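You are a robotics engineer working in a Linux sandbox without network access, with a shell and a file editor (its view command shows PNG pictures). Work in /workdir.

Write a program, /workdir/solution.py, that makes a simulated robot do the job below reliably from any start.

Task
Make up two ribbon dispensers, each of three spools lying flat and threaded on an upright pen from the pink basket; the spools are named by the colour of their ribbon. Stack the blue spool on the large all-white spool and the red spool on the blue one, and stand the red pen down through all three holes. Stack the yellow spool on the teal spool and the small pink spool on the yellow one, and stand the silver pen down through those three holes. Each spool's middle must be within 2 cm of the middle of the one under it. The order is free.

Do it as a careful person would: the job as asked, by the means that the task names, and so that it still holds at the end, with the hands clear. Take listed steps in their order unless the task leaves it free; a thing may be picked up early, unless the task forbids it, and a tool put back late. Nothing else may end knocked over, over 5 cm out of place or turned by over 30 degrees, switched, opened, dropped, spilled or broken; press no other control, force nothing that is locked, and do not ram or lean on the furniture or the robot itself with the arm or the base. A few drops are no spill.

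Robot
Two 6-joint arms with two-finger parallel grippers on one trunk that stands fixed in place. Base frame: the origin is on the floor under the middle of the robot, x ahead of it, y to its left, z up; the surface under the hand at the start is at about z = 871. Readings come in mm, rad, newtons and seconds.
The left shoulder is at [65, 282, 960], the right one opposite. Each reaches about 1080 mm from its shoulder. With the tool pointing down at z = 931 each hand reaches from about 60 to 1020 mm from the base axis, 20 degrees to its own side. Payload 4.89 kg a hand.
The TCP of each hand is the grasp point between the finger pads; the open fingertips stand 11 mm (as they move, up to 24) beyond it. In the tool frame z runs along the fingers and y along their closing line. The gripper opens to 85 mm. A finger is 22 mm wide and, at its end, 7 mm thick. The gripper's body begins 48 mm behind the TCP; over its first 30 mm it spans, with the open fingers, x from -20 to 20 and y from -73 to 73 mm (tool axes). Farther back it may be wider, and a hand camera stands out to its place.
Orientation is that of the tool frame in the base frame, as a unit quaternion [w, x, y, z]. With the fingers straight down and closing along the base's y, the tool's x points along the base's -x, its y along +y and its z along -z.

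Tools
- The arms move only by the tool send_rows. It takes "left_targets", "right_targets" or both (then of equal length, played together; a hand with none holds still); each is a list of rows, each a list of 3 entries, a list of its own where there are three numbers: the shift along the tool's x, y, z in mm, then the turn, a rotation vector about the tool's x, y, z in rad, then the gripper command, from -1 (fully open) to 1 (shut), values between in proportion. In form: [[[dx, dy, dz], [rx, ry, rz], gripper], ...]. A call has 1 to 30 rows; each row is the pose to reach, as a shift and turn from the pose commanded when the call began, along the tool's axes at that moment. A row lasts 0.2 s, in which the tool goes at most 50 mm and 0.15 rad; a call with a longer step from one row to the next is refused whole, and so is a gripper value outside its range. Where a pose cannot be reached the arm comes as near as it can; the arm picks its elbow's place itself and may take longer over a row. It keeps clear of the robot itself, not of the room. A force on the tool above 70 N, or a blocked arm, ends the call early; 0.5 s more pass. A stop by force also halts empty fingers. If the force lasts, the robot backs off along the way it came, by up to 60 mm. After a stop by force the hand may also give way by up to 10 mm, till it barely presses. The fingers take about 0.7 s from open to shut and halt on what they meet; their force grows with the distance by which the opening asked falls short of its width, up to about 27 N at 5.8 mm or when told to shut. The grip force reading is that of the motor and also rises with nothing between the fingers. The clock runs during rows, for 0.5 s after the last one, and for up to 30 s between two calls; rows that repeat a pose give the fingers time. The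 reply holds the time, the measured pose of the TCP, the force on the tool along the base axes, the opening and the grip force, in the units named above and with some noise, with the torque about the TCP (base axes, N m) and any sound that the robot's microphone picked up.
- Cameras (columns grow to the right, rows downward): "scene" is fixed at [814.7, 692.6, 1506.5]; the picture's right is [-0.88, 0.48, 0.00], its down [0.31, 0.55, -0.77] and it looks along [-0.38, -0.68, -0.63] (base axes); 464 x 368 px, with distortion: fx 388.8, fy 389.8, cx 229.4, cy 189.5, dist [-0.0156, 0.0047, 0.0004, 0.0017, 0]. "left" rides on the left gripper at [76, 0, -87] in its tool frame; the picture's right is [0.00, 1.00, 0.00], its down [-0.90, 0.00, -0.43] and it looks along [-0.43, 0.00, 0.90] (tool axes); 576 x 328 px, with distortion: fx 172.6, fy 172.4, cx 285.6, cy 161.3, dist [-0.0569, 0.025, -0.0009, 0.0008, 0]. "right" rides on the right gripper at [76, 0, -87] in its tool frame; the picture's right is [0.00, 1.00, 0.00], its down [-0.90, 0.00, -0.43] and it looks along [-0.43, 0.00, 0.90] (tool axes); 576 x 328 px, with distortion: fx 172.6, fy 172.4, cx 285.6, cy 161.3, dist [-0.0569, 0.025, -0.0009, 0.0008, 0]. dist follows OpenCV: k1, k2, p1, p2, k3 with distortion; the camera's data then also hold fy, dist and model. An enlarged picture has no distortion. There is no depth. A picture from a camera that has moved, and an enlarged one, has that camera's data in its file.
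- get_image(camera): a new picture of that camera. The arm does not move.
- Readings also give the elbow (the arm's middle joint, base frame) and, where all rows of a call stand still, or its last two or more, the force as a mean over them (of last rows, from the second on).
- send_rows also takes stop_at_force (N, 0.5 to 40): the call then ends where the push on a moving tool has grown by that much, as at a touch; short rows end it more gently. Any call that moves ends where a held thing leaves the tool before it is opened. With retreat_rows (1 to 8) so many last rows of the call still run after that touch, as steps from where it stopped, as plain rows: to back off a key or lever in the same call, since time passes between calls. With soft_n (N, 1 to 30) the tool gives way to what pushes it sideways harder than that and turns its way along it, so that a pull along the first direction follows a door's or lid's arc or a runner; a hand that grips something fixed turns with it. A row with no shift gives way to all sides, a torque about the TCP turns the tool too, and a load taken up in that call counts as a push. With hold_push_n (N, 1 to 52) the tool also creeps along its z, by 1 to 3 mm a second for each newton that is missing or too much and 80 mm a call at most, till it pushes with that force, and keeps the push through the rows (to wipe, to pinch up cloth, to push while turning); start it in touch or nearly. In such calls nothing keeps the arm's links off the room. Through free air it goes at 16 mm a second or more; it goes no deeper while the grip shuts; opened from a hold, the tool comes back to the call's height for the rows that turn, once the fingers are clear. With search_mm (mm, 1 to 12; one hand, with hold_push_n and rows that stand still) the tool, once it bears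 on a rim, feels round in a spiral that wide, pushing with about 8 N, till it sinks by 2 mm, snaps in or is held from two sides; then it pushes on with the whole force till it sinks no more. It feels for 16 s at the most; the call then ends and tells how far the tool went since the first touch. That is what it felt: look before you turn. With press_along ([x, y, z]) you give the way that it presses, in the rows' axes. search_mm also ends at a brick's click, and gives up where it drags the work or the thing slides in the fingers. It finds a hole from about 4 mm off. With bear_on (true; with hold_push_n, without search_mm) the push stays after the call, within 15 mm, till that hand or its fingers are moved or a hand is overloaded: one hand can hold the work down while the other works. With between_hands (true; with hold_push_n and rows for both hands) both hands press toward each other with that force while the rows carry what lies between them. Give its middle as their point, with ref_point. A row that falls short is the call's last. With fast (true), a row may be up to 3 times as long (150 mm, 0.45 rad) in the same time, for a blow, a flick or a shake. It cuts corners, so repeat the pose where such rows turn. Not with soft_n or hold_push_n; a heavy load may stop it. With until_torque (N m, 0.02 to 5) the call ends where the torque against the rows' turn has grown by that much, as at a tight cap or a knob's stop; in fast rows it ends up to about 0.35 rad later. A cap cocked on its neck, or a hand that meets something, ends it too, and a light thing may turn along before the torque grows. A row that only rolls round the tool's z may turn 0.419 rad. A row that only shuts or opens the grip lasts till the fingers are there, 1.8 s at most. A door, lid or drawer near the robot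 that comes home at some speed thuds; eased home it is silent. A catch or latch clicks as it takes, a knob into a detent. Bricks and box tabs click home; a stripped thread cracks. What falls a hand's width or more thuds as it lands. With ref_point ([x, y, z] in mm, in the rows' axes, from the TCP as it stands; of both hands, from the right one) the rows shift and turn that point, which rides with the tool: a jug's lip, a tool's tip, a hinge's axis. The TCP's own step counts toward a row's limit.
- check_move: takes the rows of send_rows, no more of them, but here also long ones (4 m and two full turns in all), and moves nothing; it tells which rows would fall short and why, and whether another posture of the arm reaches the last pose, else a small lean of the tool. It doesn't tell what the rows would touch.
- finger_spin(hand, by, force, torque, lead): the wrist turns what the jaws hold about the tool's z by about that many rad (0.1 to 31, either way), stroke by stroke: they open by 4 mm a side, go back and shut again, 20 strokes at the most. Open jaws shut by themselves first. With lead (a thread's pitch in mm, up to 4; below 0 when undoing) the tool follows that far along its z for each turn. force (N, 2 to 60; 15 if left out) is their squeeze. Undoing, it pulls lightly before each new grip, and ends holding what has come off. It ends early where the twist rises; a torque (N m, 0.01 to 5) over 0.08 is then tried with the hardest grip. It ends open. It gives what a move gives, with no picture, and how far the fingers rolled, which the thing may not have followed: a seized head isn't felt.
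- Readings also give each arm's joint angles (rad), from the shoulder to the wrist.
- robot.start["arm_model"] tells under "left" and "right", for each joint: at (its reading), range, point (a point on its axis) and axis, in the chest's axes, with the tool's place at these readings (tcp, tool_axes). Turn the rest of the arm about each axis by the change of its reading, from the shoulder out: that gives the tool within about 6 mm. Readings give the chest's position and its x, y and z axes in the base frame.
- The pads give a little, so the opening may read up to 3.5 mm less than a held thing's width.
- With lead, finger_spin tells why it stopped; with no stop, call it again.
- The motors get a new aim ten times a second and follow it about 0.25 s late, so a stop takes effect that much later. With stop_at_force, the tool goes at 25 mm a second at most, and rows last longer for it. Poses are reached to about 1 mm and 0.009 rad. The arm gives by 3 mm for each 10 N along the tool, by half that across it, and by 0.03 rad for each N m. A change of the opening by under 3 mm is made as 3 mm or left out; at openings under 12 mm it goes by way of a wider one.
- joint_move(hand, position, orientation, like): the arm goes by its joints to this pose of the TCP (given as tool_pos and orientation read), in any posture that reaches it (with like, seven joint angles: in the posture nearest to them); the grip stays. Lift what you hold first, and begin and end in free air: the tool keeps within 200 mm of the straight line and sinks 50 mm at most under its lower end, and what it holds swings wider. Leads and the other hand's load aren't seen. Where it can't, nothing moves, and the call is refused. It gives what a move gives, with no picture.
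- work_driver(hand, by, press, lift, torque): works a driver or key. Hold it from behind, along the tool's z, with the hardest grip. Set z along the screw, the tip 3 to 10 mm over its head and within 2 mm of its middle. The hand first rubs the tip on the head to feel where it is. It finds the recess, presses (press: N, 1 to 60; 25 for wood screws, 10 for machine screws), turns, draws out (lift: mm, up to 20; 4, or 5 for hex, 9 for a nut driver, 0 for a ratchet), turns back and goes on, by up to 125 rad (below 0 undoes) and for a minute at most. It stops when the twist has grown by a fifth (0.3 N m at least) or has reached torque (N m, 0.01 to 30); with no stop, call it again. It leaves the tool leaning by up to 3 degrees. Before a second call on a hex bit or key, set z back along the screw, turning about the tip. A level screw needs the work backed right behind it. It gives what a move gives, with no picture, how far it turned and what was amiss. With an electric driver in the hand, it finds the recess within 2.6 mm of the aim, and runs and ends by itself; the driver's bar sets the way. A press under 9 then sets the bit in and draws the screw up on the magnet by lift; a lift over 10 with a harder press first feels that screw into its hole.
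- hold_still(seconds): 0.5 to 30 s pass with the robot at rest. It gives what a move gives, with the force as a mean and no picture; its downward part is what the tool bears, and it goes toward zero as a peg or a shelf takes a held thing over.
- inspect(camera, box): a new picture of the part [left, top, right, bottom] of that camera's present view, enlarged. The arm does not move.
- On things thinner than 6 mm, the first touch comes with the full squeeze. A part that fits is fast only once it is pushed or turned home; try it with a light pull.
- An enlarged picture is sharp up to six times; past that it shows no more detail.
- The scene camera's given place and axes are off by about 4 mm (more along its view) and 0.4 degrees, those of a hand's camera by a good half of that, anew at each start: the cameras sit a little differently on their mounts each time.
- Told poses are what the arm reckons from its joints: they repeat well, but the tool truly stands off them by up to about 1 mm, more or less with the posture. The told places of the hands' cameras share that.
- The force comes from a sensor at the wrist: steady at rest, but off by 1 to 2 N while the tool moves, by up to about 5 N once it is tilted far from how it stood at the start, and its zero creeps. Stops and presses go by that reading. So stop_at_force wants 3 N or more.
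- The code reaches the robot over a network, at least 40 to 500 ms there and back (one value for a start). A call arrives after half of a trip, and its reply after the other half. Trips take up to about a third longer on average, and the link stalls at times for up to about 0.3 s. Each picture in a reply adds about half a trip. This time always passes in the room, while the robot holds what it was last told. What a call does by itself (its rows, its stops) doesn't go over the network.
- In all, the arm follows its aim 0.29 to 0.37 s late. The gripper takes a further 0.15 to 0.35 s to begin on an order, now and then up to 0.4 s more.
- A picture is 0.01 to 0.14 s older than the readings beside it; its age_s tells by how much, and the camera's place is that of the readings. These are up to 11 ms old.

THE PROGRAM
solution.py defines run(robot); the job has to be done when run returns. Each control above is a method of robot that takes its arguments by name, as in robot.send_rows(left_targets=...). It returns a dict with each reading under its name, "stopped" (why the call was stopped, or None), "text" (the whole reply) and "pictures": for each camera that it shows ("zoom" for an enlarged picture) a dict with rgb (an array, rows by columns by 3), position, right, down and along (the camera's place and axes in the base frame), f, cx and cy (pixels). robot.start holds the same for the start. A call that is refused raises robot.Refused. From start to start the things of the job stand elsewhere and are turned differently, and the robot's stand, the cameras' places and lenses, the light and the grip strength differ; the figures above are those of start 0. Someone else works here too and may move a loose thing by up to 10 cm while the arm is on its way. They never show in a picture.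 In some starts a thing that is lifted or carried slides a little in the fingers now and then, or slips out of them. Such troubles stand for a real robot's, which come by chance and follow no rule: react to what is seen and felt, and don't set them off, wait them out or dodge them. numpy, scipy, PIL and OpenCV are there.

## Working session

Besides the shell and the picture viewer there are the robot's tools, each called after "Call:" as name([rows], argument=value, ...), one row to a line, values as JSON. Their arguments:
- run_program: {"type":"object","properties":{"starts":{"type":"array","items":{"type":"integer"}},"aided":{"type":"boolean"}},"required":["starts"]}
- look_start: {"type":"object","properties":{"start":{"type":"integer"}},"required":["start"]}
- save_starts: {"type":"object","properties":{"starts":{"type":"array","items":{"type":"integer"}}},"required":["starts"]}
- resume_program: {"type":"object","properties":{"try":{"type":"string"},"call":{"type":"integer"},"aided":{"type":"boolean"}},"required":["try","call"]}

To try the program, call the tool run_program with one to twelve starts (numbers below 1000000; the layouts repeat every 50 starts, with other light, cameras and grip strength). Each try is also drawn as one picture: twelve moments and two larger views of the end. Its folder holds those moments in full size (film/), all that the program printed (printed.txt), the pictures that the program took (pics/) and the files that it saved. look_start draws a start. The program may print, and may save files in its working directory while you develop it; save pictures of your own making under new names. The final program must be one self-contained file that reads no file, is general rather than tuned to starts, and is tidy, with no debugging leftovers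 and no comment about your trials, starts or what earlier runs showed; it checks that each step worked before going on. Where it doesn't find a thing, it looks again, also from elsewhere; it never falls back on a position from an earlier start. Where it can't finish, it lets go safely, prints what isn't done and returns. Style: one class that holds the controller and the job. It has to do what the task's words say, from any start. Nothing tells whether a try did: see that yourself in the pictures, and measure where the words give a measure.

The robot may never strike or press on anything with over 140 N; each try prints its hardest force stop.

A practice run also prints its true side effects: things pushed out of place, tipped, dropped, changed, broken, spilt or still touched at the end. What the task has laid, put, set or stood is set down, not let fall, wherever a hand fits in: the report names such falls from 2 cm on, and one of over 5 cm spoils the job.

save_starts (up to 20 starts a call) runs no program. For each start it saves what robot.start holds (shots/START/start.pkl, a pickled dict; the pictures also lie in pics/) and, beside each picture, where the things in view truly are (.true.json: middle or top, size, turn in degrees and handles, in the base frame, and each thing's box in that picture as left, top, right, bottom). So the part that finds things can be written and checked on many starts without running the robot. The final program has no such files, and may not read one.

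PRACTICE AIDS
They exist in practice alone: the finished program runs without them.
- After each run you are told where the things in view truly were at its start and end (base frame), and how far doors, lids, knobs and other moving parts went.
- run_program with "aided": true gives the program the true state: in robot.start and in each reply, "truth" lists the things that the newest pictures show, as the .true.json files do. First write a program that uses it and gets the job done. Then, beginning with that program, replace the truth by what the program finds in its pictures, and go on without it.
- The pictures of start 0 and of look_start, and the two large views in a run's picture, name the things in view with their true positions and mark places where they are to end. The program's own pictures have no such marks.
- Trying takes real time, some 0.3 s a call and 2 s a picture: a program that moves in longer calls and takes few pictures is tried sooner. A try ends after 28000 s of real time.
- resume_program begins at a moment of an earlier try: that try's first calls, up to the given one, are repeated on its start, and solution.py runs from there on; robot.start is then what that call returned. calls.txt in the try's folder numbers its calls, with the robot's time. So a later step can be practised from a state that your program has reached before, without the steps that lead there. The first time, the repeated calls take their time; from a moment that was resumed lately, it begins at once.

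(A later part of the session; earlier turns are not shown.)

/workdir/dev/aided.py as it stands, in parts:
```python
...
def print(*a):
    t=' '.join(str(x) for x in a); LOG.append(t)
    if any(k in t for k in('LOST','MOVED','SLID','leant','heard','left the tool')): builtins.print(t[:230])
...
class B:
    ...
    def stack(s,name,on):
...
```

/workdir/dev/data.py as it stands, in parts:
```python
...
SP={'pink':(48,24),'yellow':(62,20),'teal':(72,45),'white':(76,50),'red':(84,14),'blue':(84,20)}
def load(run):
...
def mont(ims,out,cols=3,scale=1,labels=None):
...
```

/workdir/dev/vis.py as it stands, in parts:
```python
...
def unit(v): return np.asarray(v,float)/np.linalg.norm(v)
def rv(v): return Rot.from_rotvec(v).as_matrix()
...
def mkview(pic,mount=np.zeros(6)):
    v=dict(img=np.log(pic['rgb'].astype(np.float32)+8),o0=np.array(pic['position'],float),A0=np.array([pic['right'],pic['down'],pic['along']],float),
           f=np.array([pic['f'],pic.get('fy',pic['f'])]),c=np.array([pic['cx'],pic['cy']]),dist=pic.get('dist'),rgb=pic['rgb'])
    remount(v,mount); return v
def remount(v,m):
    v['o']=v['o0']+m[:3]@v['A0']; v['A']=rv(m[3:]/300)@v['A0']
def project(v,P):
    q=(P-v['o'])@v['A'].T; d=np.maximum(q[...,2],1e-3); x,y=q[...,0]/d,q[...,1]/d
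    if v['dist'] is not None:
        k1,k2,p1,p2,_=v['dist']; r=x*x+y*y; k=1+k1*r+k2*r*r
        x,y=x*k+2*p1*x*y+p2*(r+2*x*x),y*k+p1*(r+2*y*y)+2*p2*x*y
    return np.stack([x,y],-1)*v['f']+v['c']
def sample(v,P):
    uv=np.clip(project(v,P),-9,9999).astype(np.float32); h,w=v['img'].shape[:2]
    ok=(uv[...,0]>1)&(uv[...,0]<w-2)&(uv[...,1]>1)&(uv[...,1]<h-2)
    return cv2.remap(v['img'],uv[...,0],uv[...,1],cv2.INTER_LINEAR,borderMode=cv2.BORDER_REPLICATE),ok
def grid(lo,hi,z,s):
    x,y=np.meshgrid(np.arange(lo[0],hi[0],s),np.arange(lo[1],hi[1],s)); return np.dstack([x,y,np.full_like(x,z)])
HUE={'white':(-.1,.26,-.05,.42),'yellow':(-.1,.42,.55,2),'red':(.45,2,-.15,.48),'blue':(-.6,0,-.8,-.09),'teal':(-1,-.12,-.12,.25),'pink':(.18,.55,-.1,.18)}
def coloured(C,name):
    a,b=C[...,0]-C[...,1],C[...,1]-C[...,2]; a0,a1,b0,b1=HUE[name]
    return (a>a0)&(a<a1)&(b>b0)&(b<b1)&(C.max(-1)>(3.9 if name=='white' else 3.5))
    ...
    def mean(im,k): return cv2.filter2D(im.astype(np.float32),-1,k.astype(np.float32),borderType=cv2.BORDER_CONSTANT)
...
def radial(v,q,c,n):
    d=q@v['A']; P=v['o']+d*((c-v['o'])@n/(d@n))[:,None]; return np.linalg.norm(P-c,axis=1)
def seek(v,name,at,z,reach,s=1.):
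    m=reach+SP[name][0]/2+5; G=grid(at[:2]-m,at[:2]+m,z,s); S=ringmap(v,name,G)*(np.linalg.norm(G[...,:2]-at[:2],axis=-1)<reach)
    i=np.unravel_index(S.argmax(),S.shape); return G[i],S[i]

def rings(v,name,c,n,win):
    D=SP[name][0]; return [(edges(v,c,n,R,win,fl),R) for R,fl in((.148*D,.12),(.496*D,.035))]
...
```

View /workdir/tmp/a.png

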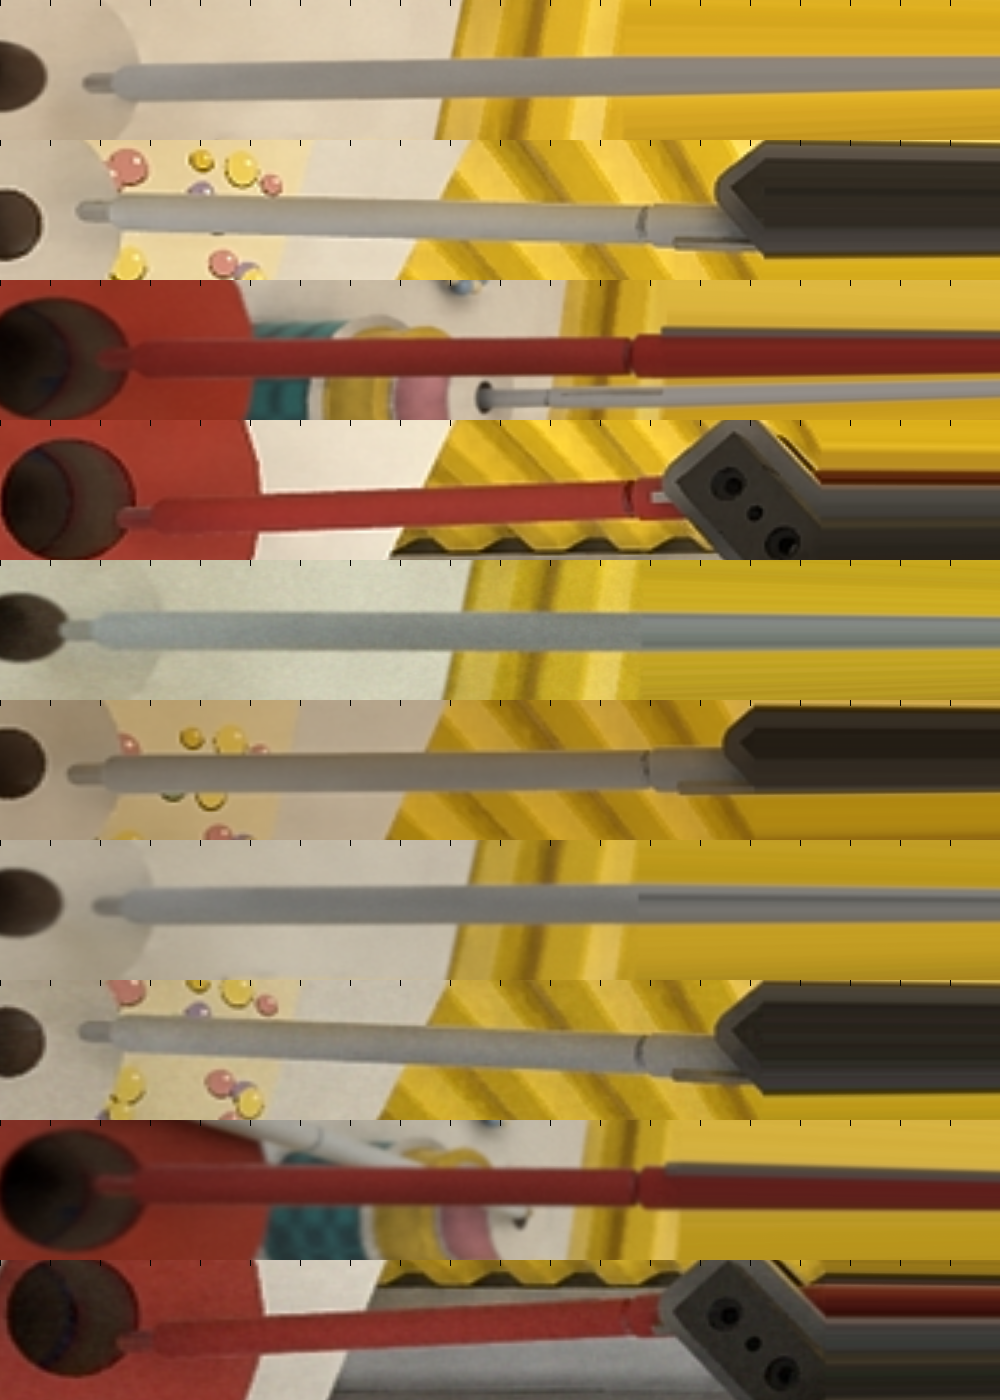

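View /workdir/tmp/b.png

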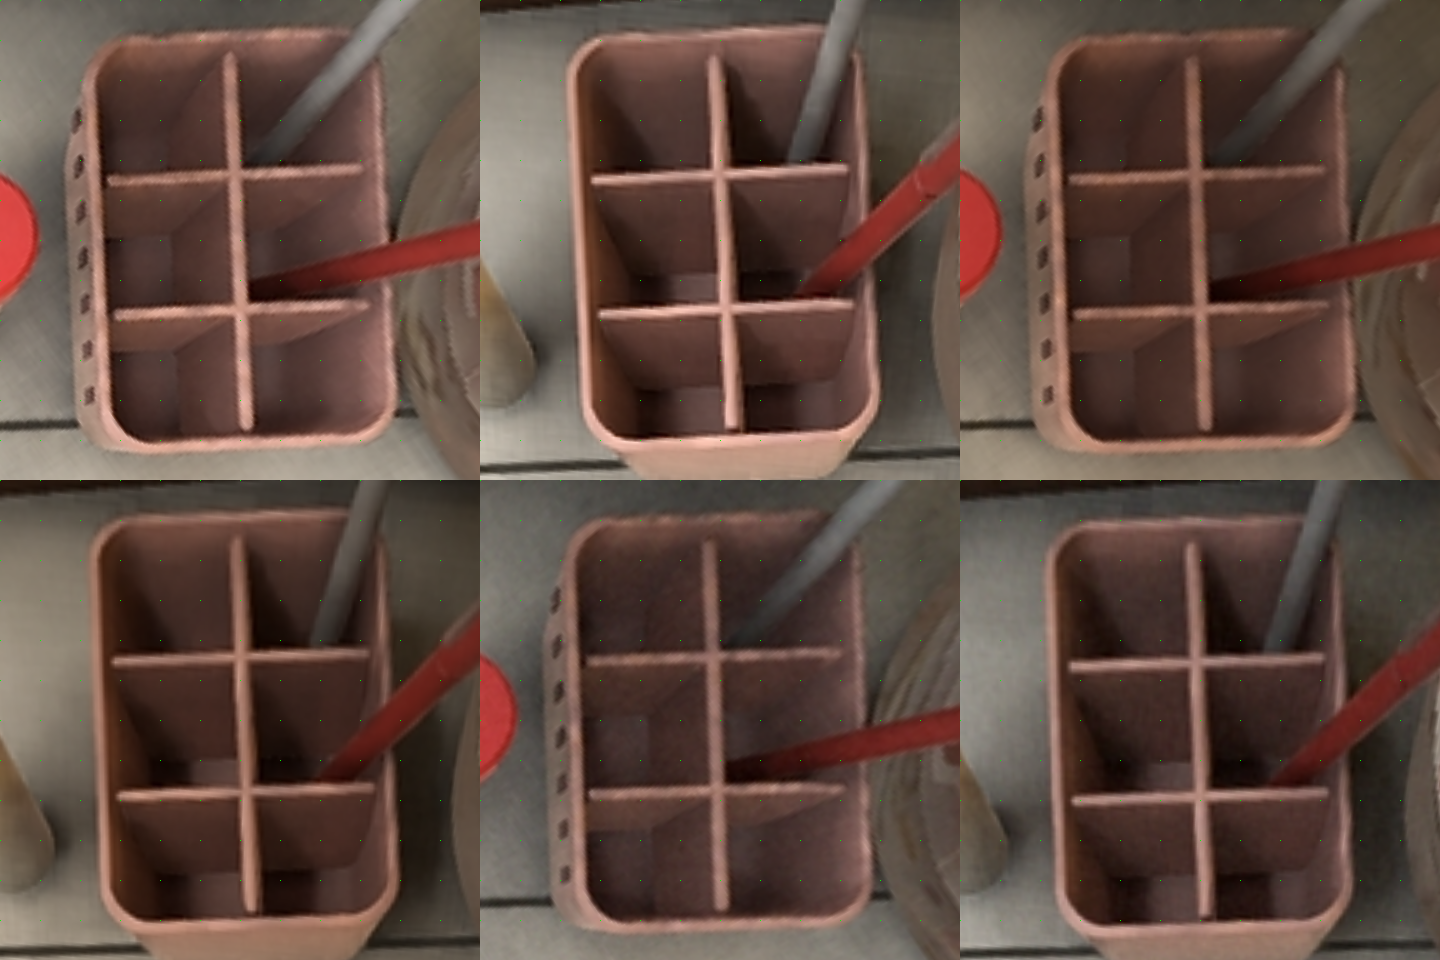

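```bash
cd /workdir && cat >> dev/vis.py <<'E'
HUE['basket']=(.15,.6,-.05,.32); HUE['red pen']=(.52,2,-.2,.45); HUE['silver pen']=(-.15,.2,-.15,.3)
PEN={'red pen':150,'silver pen':170}; RIM=TABLE+57; FLOOR=TABLE+3
def rz(a): return rv(Z*np.radians(a))
def find_basket(v,lo,hi):
    s=1.5; G=grid(lo,hi,RIM-2,s); C,ok=sample(v,G); lum=C.mean(-1)
    ridge=np.clip(lum-cv2.GaussianBlur(lum,(0,0),3),-.1,.1)*10*ok; pink=(coloured(C,'basket')&ok).astype(np.float32); best=(0,)
    P=grid((-66,-66),(67,67),0,s)
    for yaw in range(-90,90,3):
        x,y=np.abs(P@rz(yaw)).transpose(2,0,1)[:2]; box=(x<35)&(y<50)
        wall=np.minimum.reduce([x,abs(y-17),abs(x-36),abs(y-51)]); k=np.exp(-(wall/1.8)**2); k=(k-k[box].mean())*box
        S=cv2.filter2D(ridge.astype(np.float32),-1,(k/abs(k).sum()).astype(np.float32))*cv2.filter2D(pink,-1,(box/box.sum()).astype(np.float32))**2
        i=np.unravel_index(S.argmax(),S.shape)
        if S[i]>best[0]: best=(S[i],G[i],yaw)
    return best
def penmaps(v,name):
    if name not in v:
        B=cv2.GaussianBlur(v['img'],(0,0),.9); m=B.mean(-1,keepdims=True); B=m+(B-m)*2
        gx=cv2.Sobel(B,-1,1,0)/8; gy=cv2.Sobel(B,-1,0,1)/8; xx,yy,xy=(gx*gx).sum(-1),(gy*gy).sum(-1),(gx*gy).sum(-1)
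        w=1/(xx+yy+.07**2); T=np.dstack([(xx-yy)*w,2*xy*w,coloured(v['img'],name)]).astype(np.float32)
        v[name]=T
    return v[name]
def barscore(v,name,a,b,blur=0,n=16):
    T=penmaps(v,name)
    if blur: T=cv2.GaussianBlur(T,(0,0),blur*v['f'][0]/np.linalg.norm(a[0]-v['o']))
    A,B=project(v,a),project(v,b); ln=np.linalg.norm(B-A,axis=1)+1e-6; nrm=(B-A)[:,::-1]*[1,-1]/ln[:,None]
    t=np.linspace(0,1,n)[None,:,None]; wid=[3.8*v['f'][0]/np.maximum((p-v['o'])@v['A'][2],20)[:,None,None] for p in(a,b)]
    mid=(A[:,None]*(1-t)+B[:,None]*t).astype(np.float32); off=((wid[0]*(1-t)+wid[1]*t)*nrm[:,None]).astype(np.float32)
    def at(uv): return np.concatenate([cv2.remap(T,uv[i:i+30000],None,cv2.INTER_LINEAR) for i in range(0,len(uv),30000)])
    c2,s2=(nrm[:,:1]**2-nrm[:,1:]**2),2*nrm[:,:1]*nrm[:,1:]
    e=[np.maximum(0,E[...,0]*c2+E[...,1]*s2) for E in(at(mid+off),at(mid-off))]
    col=(at(mid+off*.4)[...,2]+at(mid-off*.4)[...,2])/2
    return (col*(np.minimum(*e)*.5+(e[0]+e[1])*.25)).mean(1),ln/(wid[0]+wid[1])[:,0,0]
def penscore(V,name,a,b,blur=0,n=16):
    S,W=np.array([barscore(v,name,a,b,blur,n) for v in V]).transpose(1,0,2); W=np.clip(W/6,.1,1)
    return np.exp((W*np.log(S+.02)).sum(0)/W.sum(0))
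def find_bar(V,name,a,b,keep=12):
    S=penscore(V,name,a,b,1.,10); rng=np.random.default_rng(0); picks=[]
    for _ in range(keep):
        i=S.argmax(); picks.append(i); S[(np.linalg.norm(a-a[i],axis=1)<5)&(np.linalg.norm(b-b[i],axis=1)<7)]=0
    E=np.stack([a[picks],b[picks]],1); d=E[:,1]-E[:,0]; d/=np.linalg.norm(d,axis=1,keepdims=True)
    for sd,blur in((1.5,.8),(1,.5),(.6,.4),(.3,.4),(.15,.4)):
        J=rng.normal(0,sd,(len(E),200,2,3)); J[:,0]=0; J-=np.einsum('kijl,kl,km->kijm',J,d,d); X=E[:,None]+J
        S=penscore(V,name,X[:,:,0].reshape(-1,3),X[:,:,1].reshape(-1,3),blur,24).reshape(len(E),-1); E=X[np.arange(len(E)),S.argmax(1)]; S=S.max(1)
    i=S.argmax(); find_bar.all=(S,E); return S[i],E[i,0],E[i,1]
def pen_in_basket(V,name,c,yaw):
    Q=rz(yaw); cells=np.array([[x,y,0] for x in(-17.5,17.5) for y in(-34,0,34)])
    top=grid((-15,-15),(15.1,15.1),0,3).reshape(-1,3); foot=grid((-14,-14),(14.1,14.1),0,2.8).reshape(-1,3)
    A=(cells[:,None,None]+top[None,:,None]+0*foot).reshape(-1,3)@Q.T+[*c[:2],RIM]; F=(cells[:,None,None]+0*top[None,:,None]+foot).reshape(-1,3)@Q.T+[*c[:2],FLOOR]
    d=(A-F)/np.linalg.norm(A-F,axis=1,keepdims=True)
    s,a,b=find_bar(V,name,A,F+d*(PEN[name]-8)); d=unit(b-a)
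    return s,a-d*(a[2]-FLOOR-4*np.hypot(*d[:2]))/d[2],d
E
cat > tmp/v7.py <<'E'
import sys; sys.path.insert(0,'dev')
from data import *; from vis import *
import time
M=pickle.load(open('tmp/mounts.pkl','rb')); ims=[]; lab=[]
for run in sorted(M):
  D=load(run); m=M[run]; P=[d for d in D if d['tag']=='pens']
  for i in range(0,len(P)-1,2):
    V=[mkview(d['pic'],m[6:]) for d in P[i:i+2]]; T={**P[i]['T'],**P[i+1]['T']}; tb=T['pink pen basket']
    t=time.time(); B=[find_basket(v,(520,-480),(900,-120)) for v in V]; s,c,yaw=max(B,key=lambda b:b[0])
    print(run,i,'basket',[('%.2f'%b[0],(b[1]-tb['centre'])[:2],b[2]) for b in B],tb['yaw']+90,'%.1fs'%(time.time()-t))
    im=[v['rgb'].copy() for v in V]
    for k,Ln in PEN.items():
        t=time.time(); s,f,d=pen_in_basket(V,k,c,yaw); tr=T.get(k); there=tr and np.linalg.norm(np.array(tr['centre'])[:2]-c[:2])<90
        print('    ',k,'%.2f'%s,(f+d*Ln/2-tr['centre'],'tilt %.1f'%np.degrees(np.arccos(d[2])),tr['tilt'],'az %.0f'%np.degrees(np.arctan2(d[1],d[0]))) if there else 'ABSENT','%.1fs'%(time.time()-t))
        for v,x in zip(V,im): a,b=project(v,np.array([f+d*60,f+d*Ln])).astype(int); cv2.line(x,tuple(a),tuple(b),(0,255,0) if k[0]=='r' else (0,0,255),1)
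    ims+=im; lab+=[run+str(i)]*2
mont(ims[:20],'tmp/a.png',4,.85,lab)
E
time python tmp/v7.py
```

```text
009_start10 0 basket [('0.58', array([-1.5, -1. ]), -3), ('0.49', array([-1.5, -1. ]), -3)] -2.0 2.5s
     red pen 0.73 (array([-2.5 , -1.38, -1.03]), 'tilt 19.7', 20, 'az 12') 2.0s
     silver pen 0.77 (array([-2.7 , -1.42,  0.43]), 'tilt 25.5', 28, 'az -54') 1.5s
009_start10 2 basket [('0.56', array([-2. , -0.5]), 0), ('0.55', array([-2. , -0.5]), 0)] 0.0 2.3s
     red pen 0.68 (array([-3.01, -1.26,  0.05]), 'tilt 16.5', 19, 'az 19') 1.7s
     silver pen 0.39 (array([-2.73, -2.1 , -1.28]), 'tilt 21.1', 22, 'az 117') 2.1s
009_start10 4 basket [('0.62', array([-1., -1.]), 0), ('0.50', array([-2.5, -2.5]), 0)] 0.0 4.2s
     red pen 0.65 (array([-4.64, -2.11, -0.78]), 'tilt 32.8', 33, 'az 49') 2.1s
     silver pen 0.30 ABSENT 3.2s
009_start11 0 basket [('0.50', array([-1. ,  0.5]), -3), ('0.45', array([-1. ,  0.5]), -3)] -2.0 4.0s
     red pen 0.73 (array([ 0.24,  0.05, -0.99]), 'tilt 19.6', 20, 'az 14') 2.3s
     silver pen 0.78 (array([-1.26,  0.87, -0.42]), 'tilt 26.9', 28, 'az -54') 1.9s
009_start11 2 basket [('0.54', array([-0.5,  1. ]), 0), ('0.45', array([-0.5,  1. ]), 0)] 0.0 2.4s
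     red pen 0.63 (array([ 1.15,  0.35, -0.2 ]), 'tilt 17.3', 19, 'az 19') 1.6s
     silver pen 0.45 (array([-0.96, -0.39, -1.54]), 'tilt 21.7', 22, 'az 116') 3.3s
009_start11 4 basket [('0.54', array([-1. ,  1.5]), 0), ('0.46', array([-1. ,  1.5]), 0)] -2.0 3.5s
     red pen 0.63 (array([-0.27,  0.61, -0.72]), 'tilt 18.8', 19, 'az 18') 1.7s
     silver pen 0.34 ABSENT 2.0s
009_start11 6 basket [('0.54', array([-0.5,  0.5]), 0), ('0.44', array([-0.5,  0.5]), 0)] 1.0 2.9s
     red pen 0.64 (array([6.68, 2.76, 0.06]), 'tilt 22.0', 24, 'az 98') 2.0s
     silver pen 0.32 ABSENT 2.6s
009_start12 0 basket [('0.49', array([0.5, 0.5]), -3), ('0.44', array([ 0.5, -1. ]), -3)] -2.0 4.1s
     red pen 0.75 (array([-0.06, -0.37, -1.04]), 'tilt 19.7', 20, 'az 13') 1.6s
     silver pen 0.77 (array([-0.49,  0.65, -0.15]), 'tilt 26.5', 28, 'az -54') 1.7s
009_start12 2 basket [('0.46', array([ 0. , -0.5]), 0), ('0.45', array([ 0. , -0.5]), 3)] 1.0 2.9s
     red pen 0.69 (array([-0.02, -0.02, -0.24]), 'tilt 17.4', 19, 'az 20') 1.9s
     silver pen 0.46 (array([ 0.29, -1.25, -1.51]), 'tilt 21.6', 22, 'az 116') 2.0s
009_start12 4 basket [('0.60', array([1., 0.]), -6), ('0.50', array([-0.5,  0. ]), -6)] -6.0 2.9s
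     red pen 0.71 (array([ 0.57, -0.76,  0.45]), 'tilt 30.8', 33, 'az 46') 2.3s
     silver pen 0.36 ABSENT 2.1s
009_start3 0 basket [('0.52', array([-1.5,  0.5]), -3), ('0.37', array([0. , 0.5]), -3)] -2.0 3.6s
     red pen 0.75 (array([-0.22,  0.14, -0.97]), 'tilt 19.5', 20, 'az 13') 2.3s
     silver pen 0.77 (array([-0.49, -0.33, -1.68]), 'tilt 28.9', 28, 'az -56') 1.9s
009_start3 2 basket [('0.54', array([-1.,  0.]), 0), ('0.41', array([0.5, 0. ]), 0)] 0.0 2.8s
     red pen 0.68 (array([-0.2 , -0.13, -1.16]), 'tilt 20.0', 19, 'az 14') 1.8s
     silver pen 0.50 (array([-0.29, -0.74, -1.61]), 'tilt 21.8', 22, 'az 116') 2.2s
009_start3 4 basket [('0.57', array([-1. ,  1.5]), -3), ('0.46', array([0.5, 0. ]), -3)] -4.0 3.8s
     red pen 0.72 (array([-0.28,  0.6 , -0.23]), 'tilt 17.4', 20, 'az 18') 2.0s
     silver pen 0.31 ABSENT 2.1s
009_start3 6 basket [('0.54', array([-0.5,  1.5]), -3), ('0.46', array([-0.5,  0. ]), -3)] -2.0 2.5s
     red pen 0.74 (array([8.24, 5.05, 0.09]), 'tilt 21.9', 25, 'az 99') 1.7s
     silver pen 0.29 ABSENT 1.7s
009_start4 0 basket [('0.48', array([1., 0.]), -3), ('0.33', array([1., 0.]), -3)] -2.0 2.9s
     red pen 0.72 (array([ 0.32, -0.08, -0.79]), 'tilt 19.0', 20, 'az 14') 1.3s
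     silver pen 0.77 (array([-0.2 ,  0.06,  0.05]), 'tilt 26.2', 28, 'az -53') 1.6s
009_start4 2 basket [('0.47', array([0.5, 1. ]), 0), ('0.34', array([-1. , -0.5]), 0)] 1.0 3.0s
     red pen 0.66 (array([ 0.57, -0.13, -0.1 ]), 'tilt 17.0', 19, 'az 18') 1.7s
     silver pen 0.28 (array([-1.91, -1.01, -1.  ]), 'tilt 20.5', 22, 'az 112') 1.7s
009_start4 4 basket [('0.54', array([2. , 0.5]), -9), ('0.40', array([0.5, 0.5]), -9)] -8.0 3.5s
     red pen 0.70 (array([ 0.38, -0.04, -0.94]), 'tilt 22.0', 22, 'az -1') 2.1s
     silver pen 0.22 ABSENT 2.0s
009_start5 0 basket [('0.52', array([0. , 0.5]), -3), ('0.42', array([ 0., -1.]), -3)] -2.0 3.6s
     red pen 0.76 (array([-0.75, -0.29, -1.21]), 'tilt 20.1', 20, 'az 12') 1.9s
     silver pen 0.76 (array([-1.41,  0.31, -1.48]), 'tilt 28.6', 28, 'az -56') 1.6s
009_start5 2 basket [('0.50', array([0.5, 1. ]), 0), ('0.42', array([ 0.5, -0.5]), 0)] 0.0 3.0s
     red pen 0.67 (array([-0.55, -0.08, -0.75]), 'tilt 18.9', 19, 'az 18') 2.0s
     silver pen 0.51 (array([ 1.01, -0.47, -1.3 ]), 'tilt 21.2', 21, 'az 112') 1.9s
009_start5 4 basket [('0.54', array([1., 1.]), -9), ('0.47', array([-0.5, -0.5]), -9)] -8.0 3.2s
     red pen 0.68 (array([-0.58, -0.35, -0.67]), 'tilt 18.7', 20, 'az 14') 2.1s
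     silver pen 0.32 ABSENT 2.0s
009_start5 6 basket [('0.49', array([0. , 1.5]), -9), ('0.48', array([0., 0.]), -9)] -7.0 3.2s
     red pen 0.62 (array([-4.14, -2.33,  0.1 ]), 'tilt 21.9', 24, 'az 92') 2.2s
     silver pen 0.31 ABSENT 1.8s
009_start7 0 basket [('0.56', array([0.5, 0. ]), -3), ('0.42', array([0.5, 0. ]), -3)] -2.0 2.7s
     red pen 0.71 (array([-0.01, -0.61, -0.81]), 'tilt 19.1', 20, 'az 15') 2.8s
     silver pen 0.73 (array([ 0.23, -1.5 ,  1.32]), 'tilt 23.9', 28, 'az -54') 2.0s
009_start7 2 basket [('0.55', array([0.5, 1. ]), 0), ('0.40', array([ 0.5, -0.5]), 0)] 1.0 3.2s
     red pen 0.70 (array([ 0.76, -0.71,  0.01]), 'tilt 16.6', 19, 'az 25') 3.1s
     silver pen 0.36 (array([-0.11, -1.81, -1.69]), 'tilt 22.0', 22, 'az 115') 2.0s
009_start7 4 basket [('0.58', array([0.5, 0.5]), 3), ('0.44', array([0.5, 0.5]), 3)] 5.0 3.7s
     red pen 0.71 (array([ 0.41, -0.78,  1.38]), 'tilt 29.3', 33, 'az 60') 1.9s
     silver pen 0.33 ABSENT 2.0s
009_start9 0 basket [('0.50', array([2. , 1.5]), -3), ('0.49', array([2., 0.]), -3)] -2.0 3.6s
     red pen 0.73 (array([ 0.76,  1.46, -1.17]), 'tilt 20.1', 20, 'az 12') 1.6s
     silver pen 0.76 (array([ 2.51, -0.66,  0.62]), 'tilt 25.2', 28, 'az -54') 1.6s
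009_start9 2 basket [('0.48', array([2. , 0.5]), -3), ('0.46', array([2. , 0.5]), -3)] -3.0 2.7s
     red pen 0.62 (array([ 1.09,  1.26, -1.02]), 'tilt 19.6', 20, 'az 31') 2.3s
     silver pen 0.45 (array([ 4.93,  0.8 , -1.69]), 'tilt 29.0', 28, 'az 137') 2.5s
009_start9 4 basket [('0.55', array([2. , 1.5]), 24), ('0.54', array([2., 0.]), 24)] 25.0 3.3s
     red pen 0.71 (array([7.03, 5.57, 2.9 ]), 'tilt 26.5', 33, 'az 78') 1.7s
     silver pen 0.34 ABSENT 2.0s
real	3m20.122s
user	2m42.977s
sys	0m9.041s
```

```bash
cd /workdir && cat > tmp/v8.py <<'E'
import sys; sys.path.insert(0,'dev')
from data import *; from vis import *
import glob,os,time
runs=[os.path.basename(r) for r in sorted(glob.glob('runs/009*'))]
M={}
for run in runs:
    Dd=load(run); T={}
    for d in Dd[:11]: T.update(d['T'])
    obs=[]; V=[]
    for j,d in enumerate(Dd[1:11]):
        v=mkview(d['pic']); v['cam']=d['cam']; v['zoom']=d['zoom']; v['j']=j//2; V.append(v)
        for i,k in enumerate(SP):
            c0=np.array(T[k]['centre'])+Z*SP[k][1]/2; c,sc=seek(v,k,c0,c0[2],12)
            if sc<.35: continue
            c,n,q=fit(v,k,c,sig=(20,20,6,.01,.01))
            if q>.55: obs.append((v,i,rings(v,k,c,n,1),c))
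    dd=[a[3]-b[3] for a in obs for b in obs if a[1]==b[1] and a[0]['j']==b[0]['j'] and a[0]['zoom'] and not b[0]['zoom']]
    px=[project(b[0],a[3])-project(b[0],b[3]) for a in obs for b in obs if a[1]==b[1] and a[0]['j']==b[0]['j'] and a[0]['zoom'] and not b[0]['zoom']]
    print(run,'zoom-plain',np.mean(dd,0),np.std(dd,0),'px',np.mean(px,0),np.std(px,0))
    tops=np.array([np.array(T[k]['centre'])+Z*SP[k][1]/2 for k in SP])
    for mode in('zoom','plain','both'):
        O=[o for o in obs if mode=='both' or o[0]['zoom']==(mode=='zoom')]
        def f(p):
            for v in V: remount(v,p[:6] if v['cam']=='left' else p[6:12])
            C=tops+np.c_[p[12:24].reshape(6,2),np.zeros(6)]
            return np.concatenate([(radial(v,q,C[i],Z)-R) for v,i,E,_ in O for q,R in E]+[p[:12]/([2.5]*3+[1.3]*3+[2.5]*3+[1.3]*3)*1.5])
        p=least_squares(f,np.zeros(24),loss='soft_l1',f_scale=.5).x; r=f(p)
        e=p[12:24].reshape(6,2); print('   ',mode.ljust(5),len(O),'L',p[:6],'R',p[6:12],'err mean',e.mean(0),'sd',e.std(0),'res %.2f'%np.median(abs(r)))
    M[run]=p[:12]
pickle.dump(M,open('tmp/mounts2.pkl','wb'))
E
time python tmp/v8.py
```

```text
009_start10 zoom-plain [-0.57 -0.14  1.9 ] [0.91 0.81 1.22] px [0.19 0.09] [0.13 0.08]
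    zoom  27 L [ 1.7  -0.74 -2.39  1.48  0.04 -2.86] R [ 4.79  0.4  -2.86  1.51  2.76 -0.81] err mean [-0.66 -0.87] sd [0.65 0.82] res 0.25
    plain 14 L [ 0.79 -0.9  -3.82  1.68 -1.09 -0.57] R [ 1.85  0.06 -4.28  1.97 -0.36  0.85] err mean [-0.5  -0.54] sd [0.48 0.4 ] res 0.34
    both  41 L [ 1.83 -0.65 -2.81  1.44  0.07 -3.35] R [ 5.57  0.53 -3.59  1.4   3.21 -1.27] err mean [-0.58 -0.89] sd [0.81 0.99] res 0.28
009_start11 zoom-plain [-0.1  -0.82  2.3 ] [1.47 1.12 1.56] px [0.25 0.16] [0.13 0.08]
    zoom  24 L [ 2.58 -0.03 -2.82  0.95  0.11  0.42] R [-2.79  0.4   3.48  1.3  -0.76  0.98] err mean [ 0.03 -0.56] sd [0.35 0.21] res 0.25
    plain 16 L [ 4.07 -1.82 -5.45  2.62  0.91 -0.18] R [-1.86  1.1   1.08  1.1  -0.55  0.97] err mean [4.02 4.3 ] sd [9.26 9.74] res 0.36
    both  40 L [ 2.55  0.11 -3.6   0.87 -0.05  0.79] R [-2.88  0.65  2.62  1.15 -1.01  1.31] err mean [-0.04 -0.52] sd [0.43 0.28] res 0.33
009_start12 zoom-plain [-0.32 -0.53  1.67] [1.28 1.13 1.39] px [0.27 0.14] [0.06 0.06]
    zoom  29 L [-1.    0.4   2.48 -0.15  0.3   1.01] R [-3.47 -0.95  2.23  0.34 -2.26  1.43] err mean [ 0.48 -0.08] sd [0.3  0.46] res 0.17
    plain 24 L [-0.57 -0.09  0.88  0.51  0.21  1.03] R [-3.24 -1.7   0.68  1.07 -2.59  1.6 ] err mean [0.29 0.06] sd [0.43 0.49] res 0.31
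    both  53 L [-0.78  0.41  1.86 -0.07  0.33  1.39] R [-3.64 -1.05  1.48  0.46 -2.53  1.8 ] err mean [ 0.41 -0.09] sd [0.39 0.58] res 0.27
009_start3 zoom-plain [-0.42 -0.31  1.89] [0.93 0.85 1.03] px [0.25 0.18] [0.09 0.08]
    zoom  26 L [-1.99 -0.64  0.93  0.59 -1.77  1.19] R [ 1.44 -2.06 -0.13  0.64 -1.83  3.21] err mean [-0.66  0.02] sd [0.42 0.51] res 0.20
    plain 17 L [-1.89 -0.87 -1.24  0.99 -2.13  1.19] R [ 2.55 -0.95 -3.24 -0.07 -1.28  3.93] err mean [2.78 8.35] sd [ 7.91 18.47] res 0.35
    both  43 L [-2.28 -0.69  0.25  0.69 -2.15  1.7 ] R [ 1.37 -1.82 -1.09  0.47 -2.01  3.7 ] err mean [-0.66  0.09] sd [0.6  0.73] res 0.29
009_start4 zoom-plain [ 0.03 -0.57  1.66] [0.8  0.8  1.02] px [0.32 0.19] [0.07 0.09]
    zoom  22 L [ 0.82  1.01 -0.25 -0.02 -0.57 -0.75] R [ 1.77 -1.24 -0.37  0.61  0.98 -0.94] err mean [ 0.18 -0.4 ] sd [0.13 0.28] res 0.21
    plain 17 L [ 0.6   1.64 -2.39 -0.37 -1.11 -0.16] R [ 1.22 -1.54 -2.39  1.01  0.09 -0.39] err mean [-2.27  4.85] sd [ 3.75 11.68] res 0.35
    both  39 L [ 0.73  1.46 -0.98 -0.38 -0.77 -0.81] R [ 1.95 -1.32 -1.3   0.66  0.95 -1.  ] err mean [-0.03 -0.34] sd [0.2  0.11] res 0.31
009_start5 zoom-plain [-0.6  -0.08  1.74] [0.79 1.   1.03] px [0.25 0.15] [0.09 0.07]
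    zoom  28 L [ 1.33 -0.26 -3.18  0.14  0.34 -2.84] R [ 4.66  2.17  2.65 -0.45  3.13 -2.58] err mean [-0.06 -0.32] sd [0.69 1.07] res 0.21
    plain 21 L [ 1.03 -0.45 -4.77  0.51 -0.37 -1.91] R [ 4.26  2.01  0.7  -0.09  2.32 -1.75] err mean [ 0.07 -0.19] sd [0.88 0.67] res 0.31
    both  49 L [ 1.04 -0.16 -3.74  0.13 -0.05 -2.82] R [ 4.69  2.26  1.91 -0.41  2.95 -2.6 ] err mean [ 0.03 -0.3 ] sd [0.77 0.98] res 0.29
009_start7 zoom-plain [-0.24 -0.25  1.63] [1.   0.99 0.96] px [0.25 0.17] [0.09 0.06]
    zoom  25 L [ 0.63 -0.41 -1.4   0.47 -0.57 -1.49] R [ 3.35 -1.01  3.23  0.58 -0.77  0.19] err mean [0.71 0.7 ] sd [0.46 0.67] res 0.21
    plain 19 L [ 0.79 -0.06 -2.56  0.45 -0.76 -1.26] R [ 3.82  0.16  1.18 -0.1  -0.66  1.26] err mean [0.62 0.87] sd [0.43 0.46] res 0.30
    both  44 L [ 1.01 -0.03 -1.78  0.26 -0.4  -1.46] R [ 3.51 -0.85  2.57  0.48 -0.71  0.43] err mean [0.67 0.77] sd [0.36 0.58] res 0.28
009_start9 zoom-plain [-0.29 -0.33  1.2 ] [0.8  0.85 0.74] px [0.27 0.16] [0.07 0.06]
    zoom  24 L [ 2.9  -0.96 -0.95  1.03  0.05 -0.29] R [ 0.71 -0.04  4.61  0.48  0.77  0.22] err mean [0.63 0.61] sd [0.22 0.38] res 0.15
    plain 21 L [ 2.72 -1.09 -1.8   1.32 -0.61  0.76] R [-0.34 -0.75  3.63  1.27 -0.42  1.21] err mean [0.39 0.72] sd [0.23 0.22] res 0.22
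    both  45 L [ 3.16 -1.05 -1.27  1.19  0.04 -0.1 ] R [ 0.77 -0.17  4.1   0.61  0.73  0.46] err mean [0.58 0.66] sd [0.1 0.2] res 0.25
real	2m6.176s
user	1m45.134s
sys	0m1.524s
```

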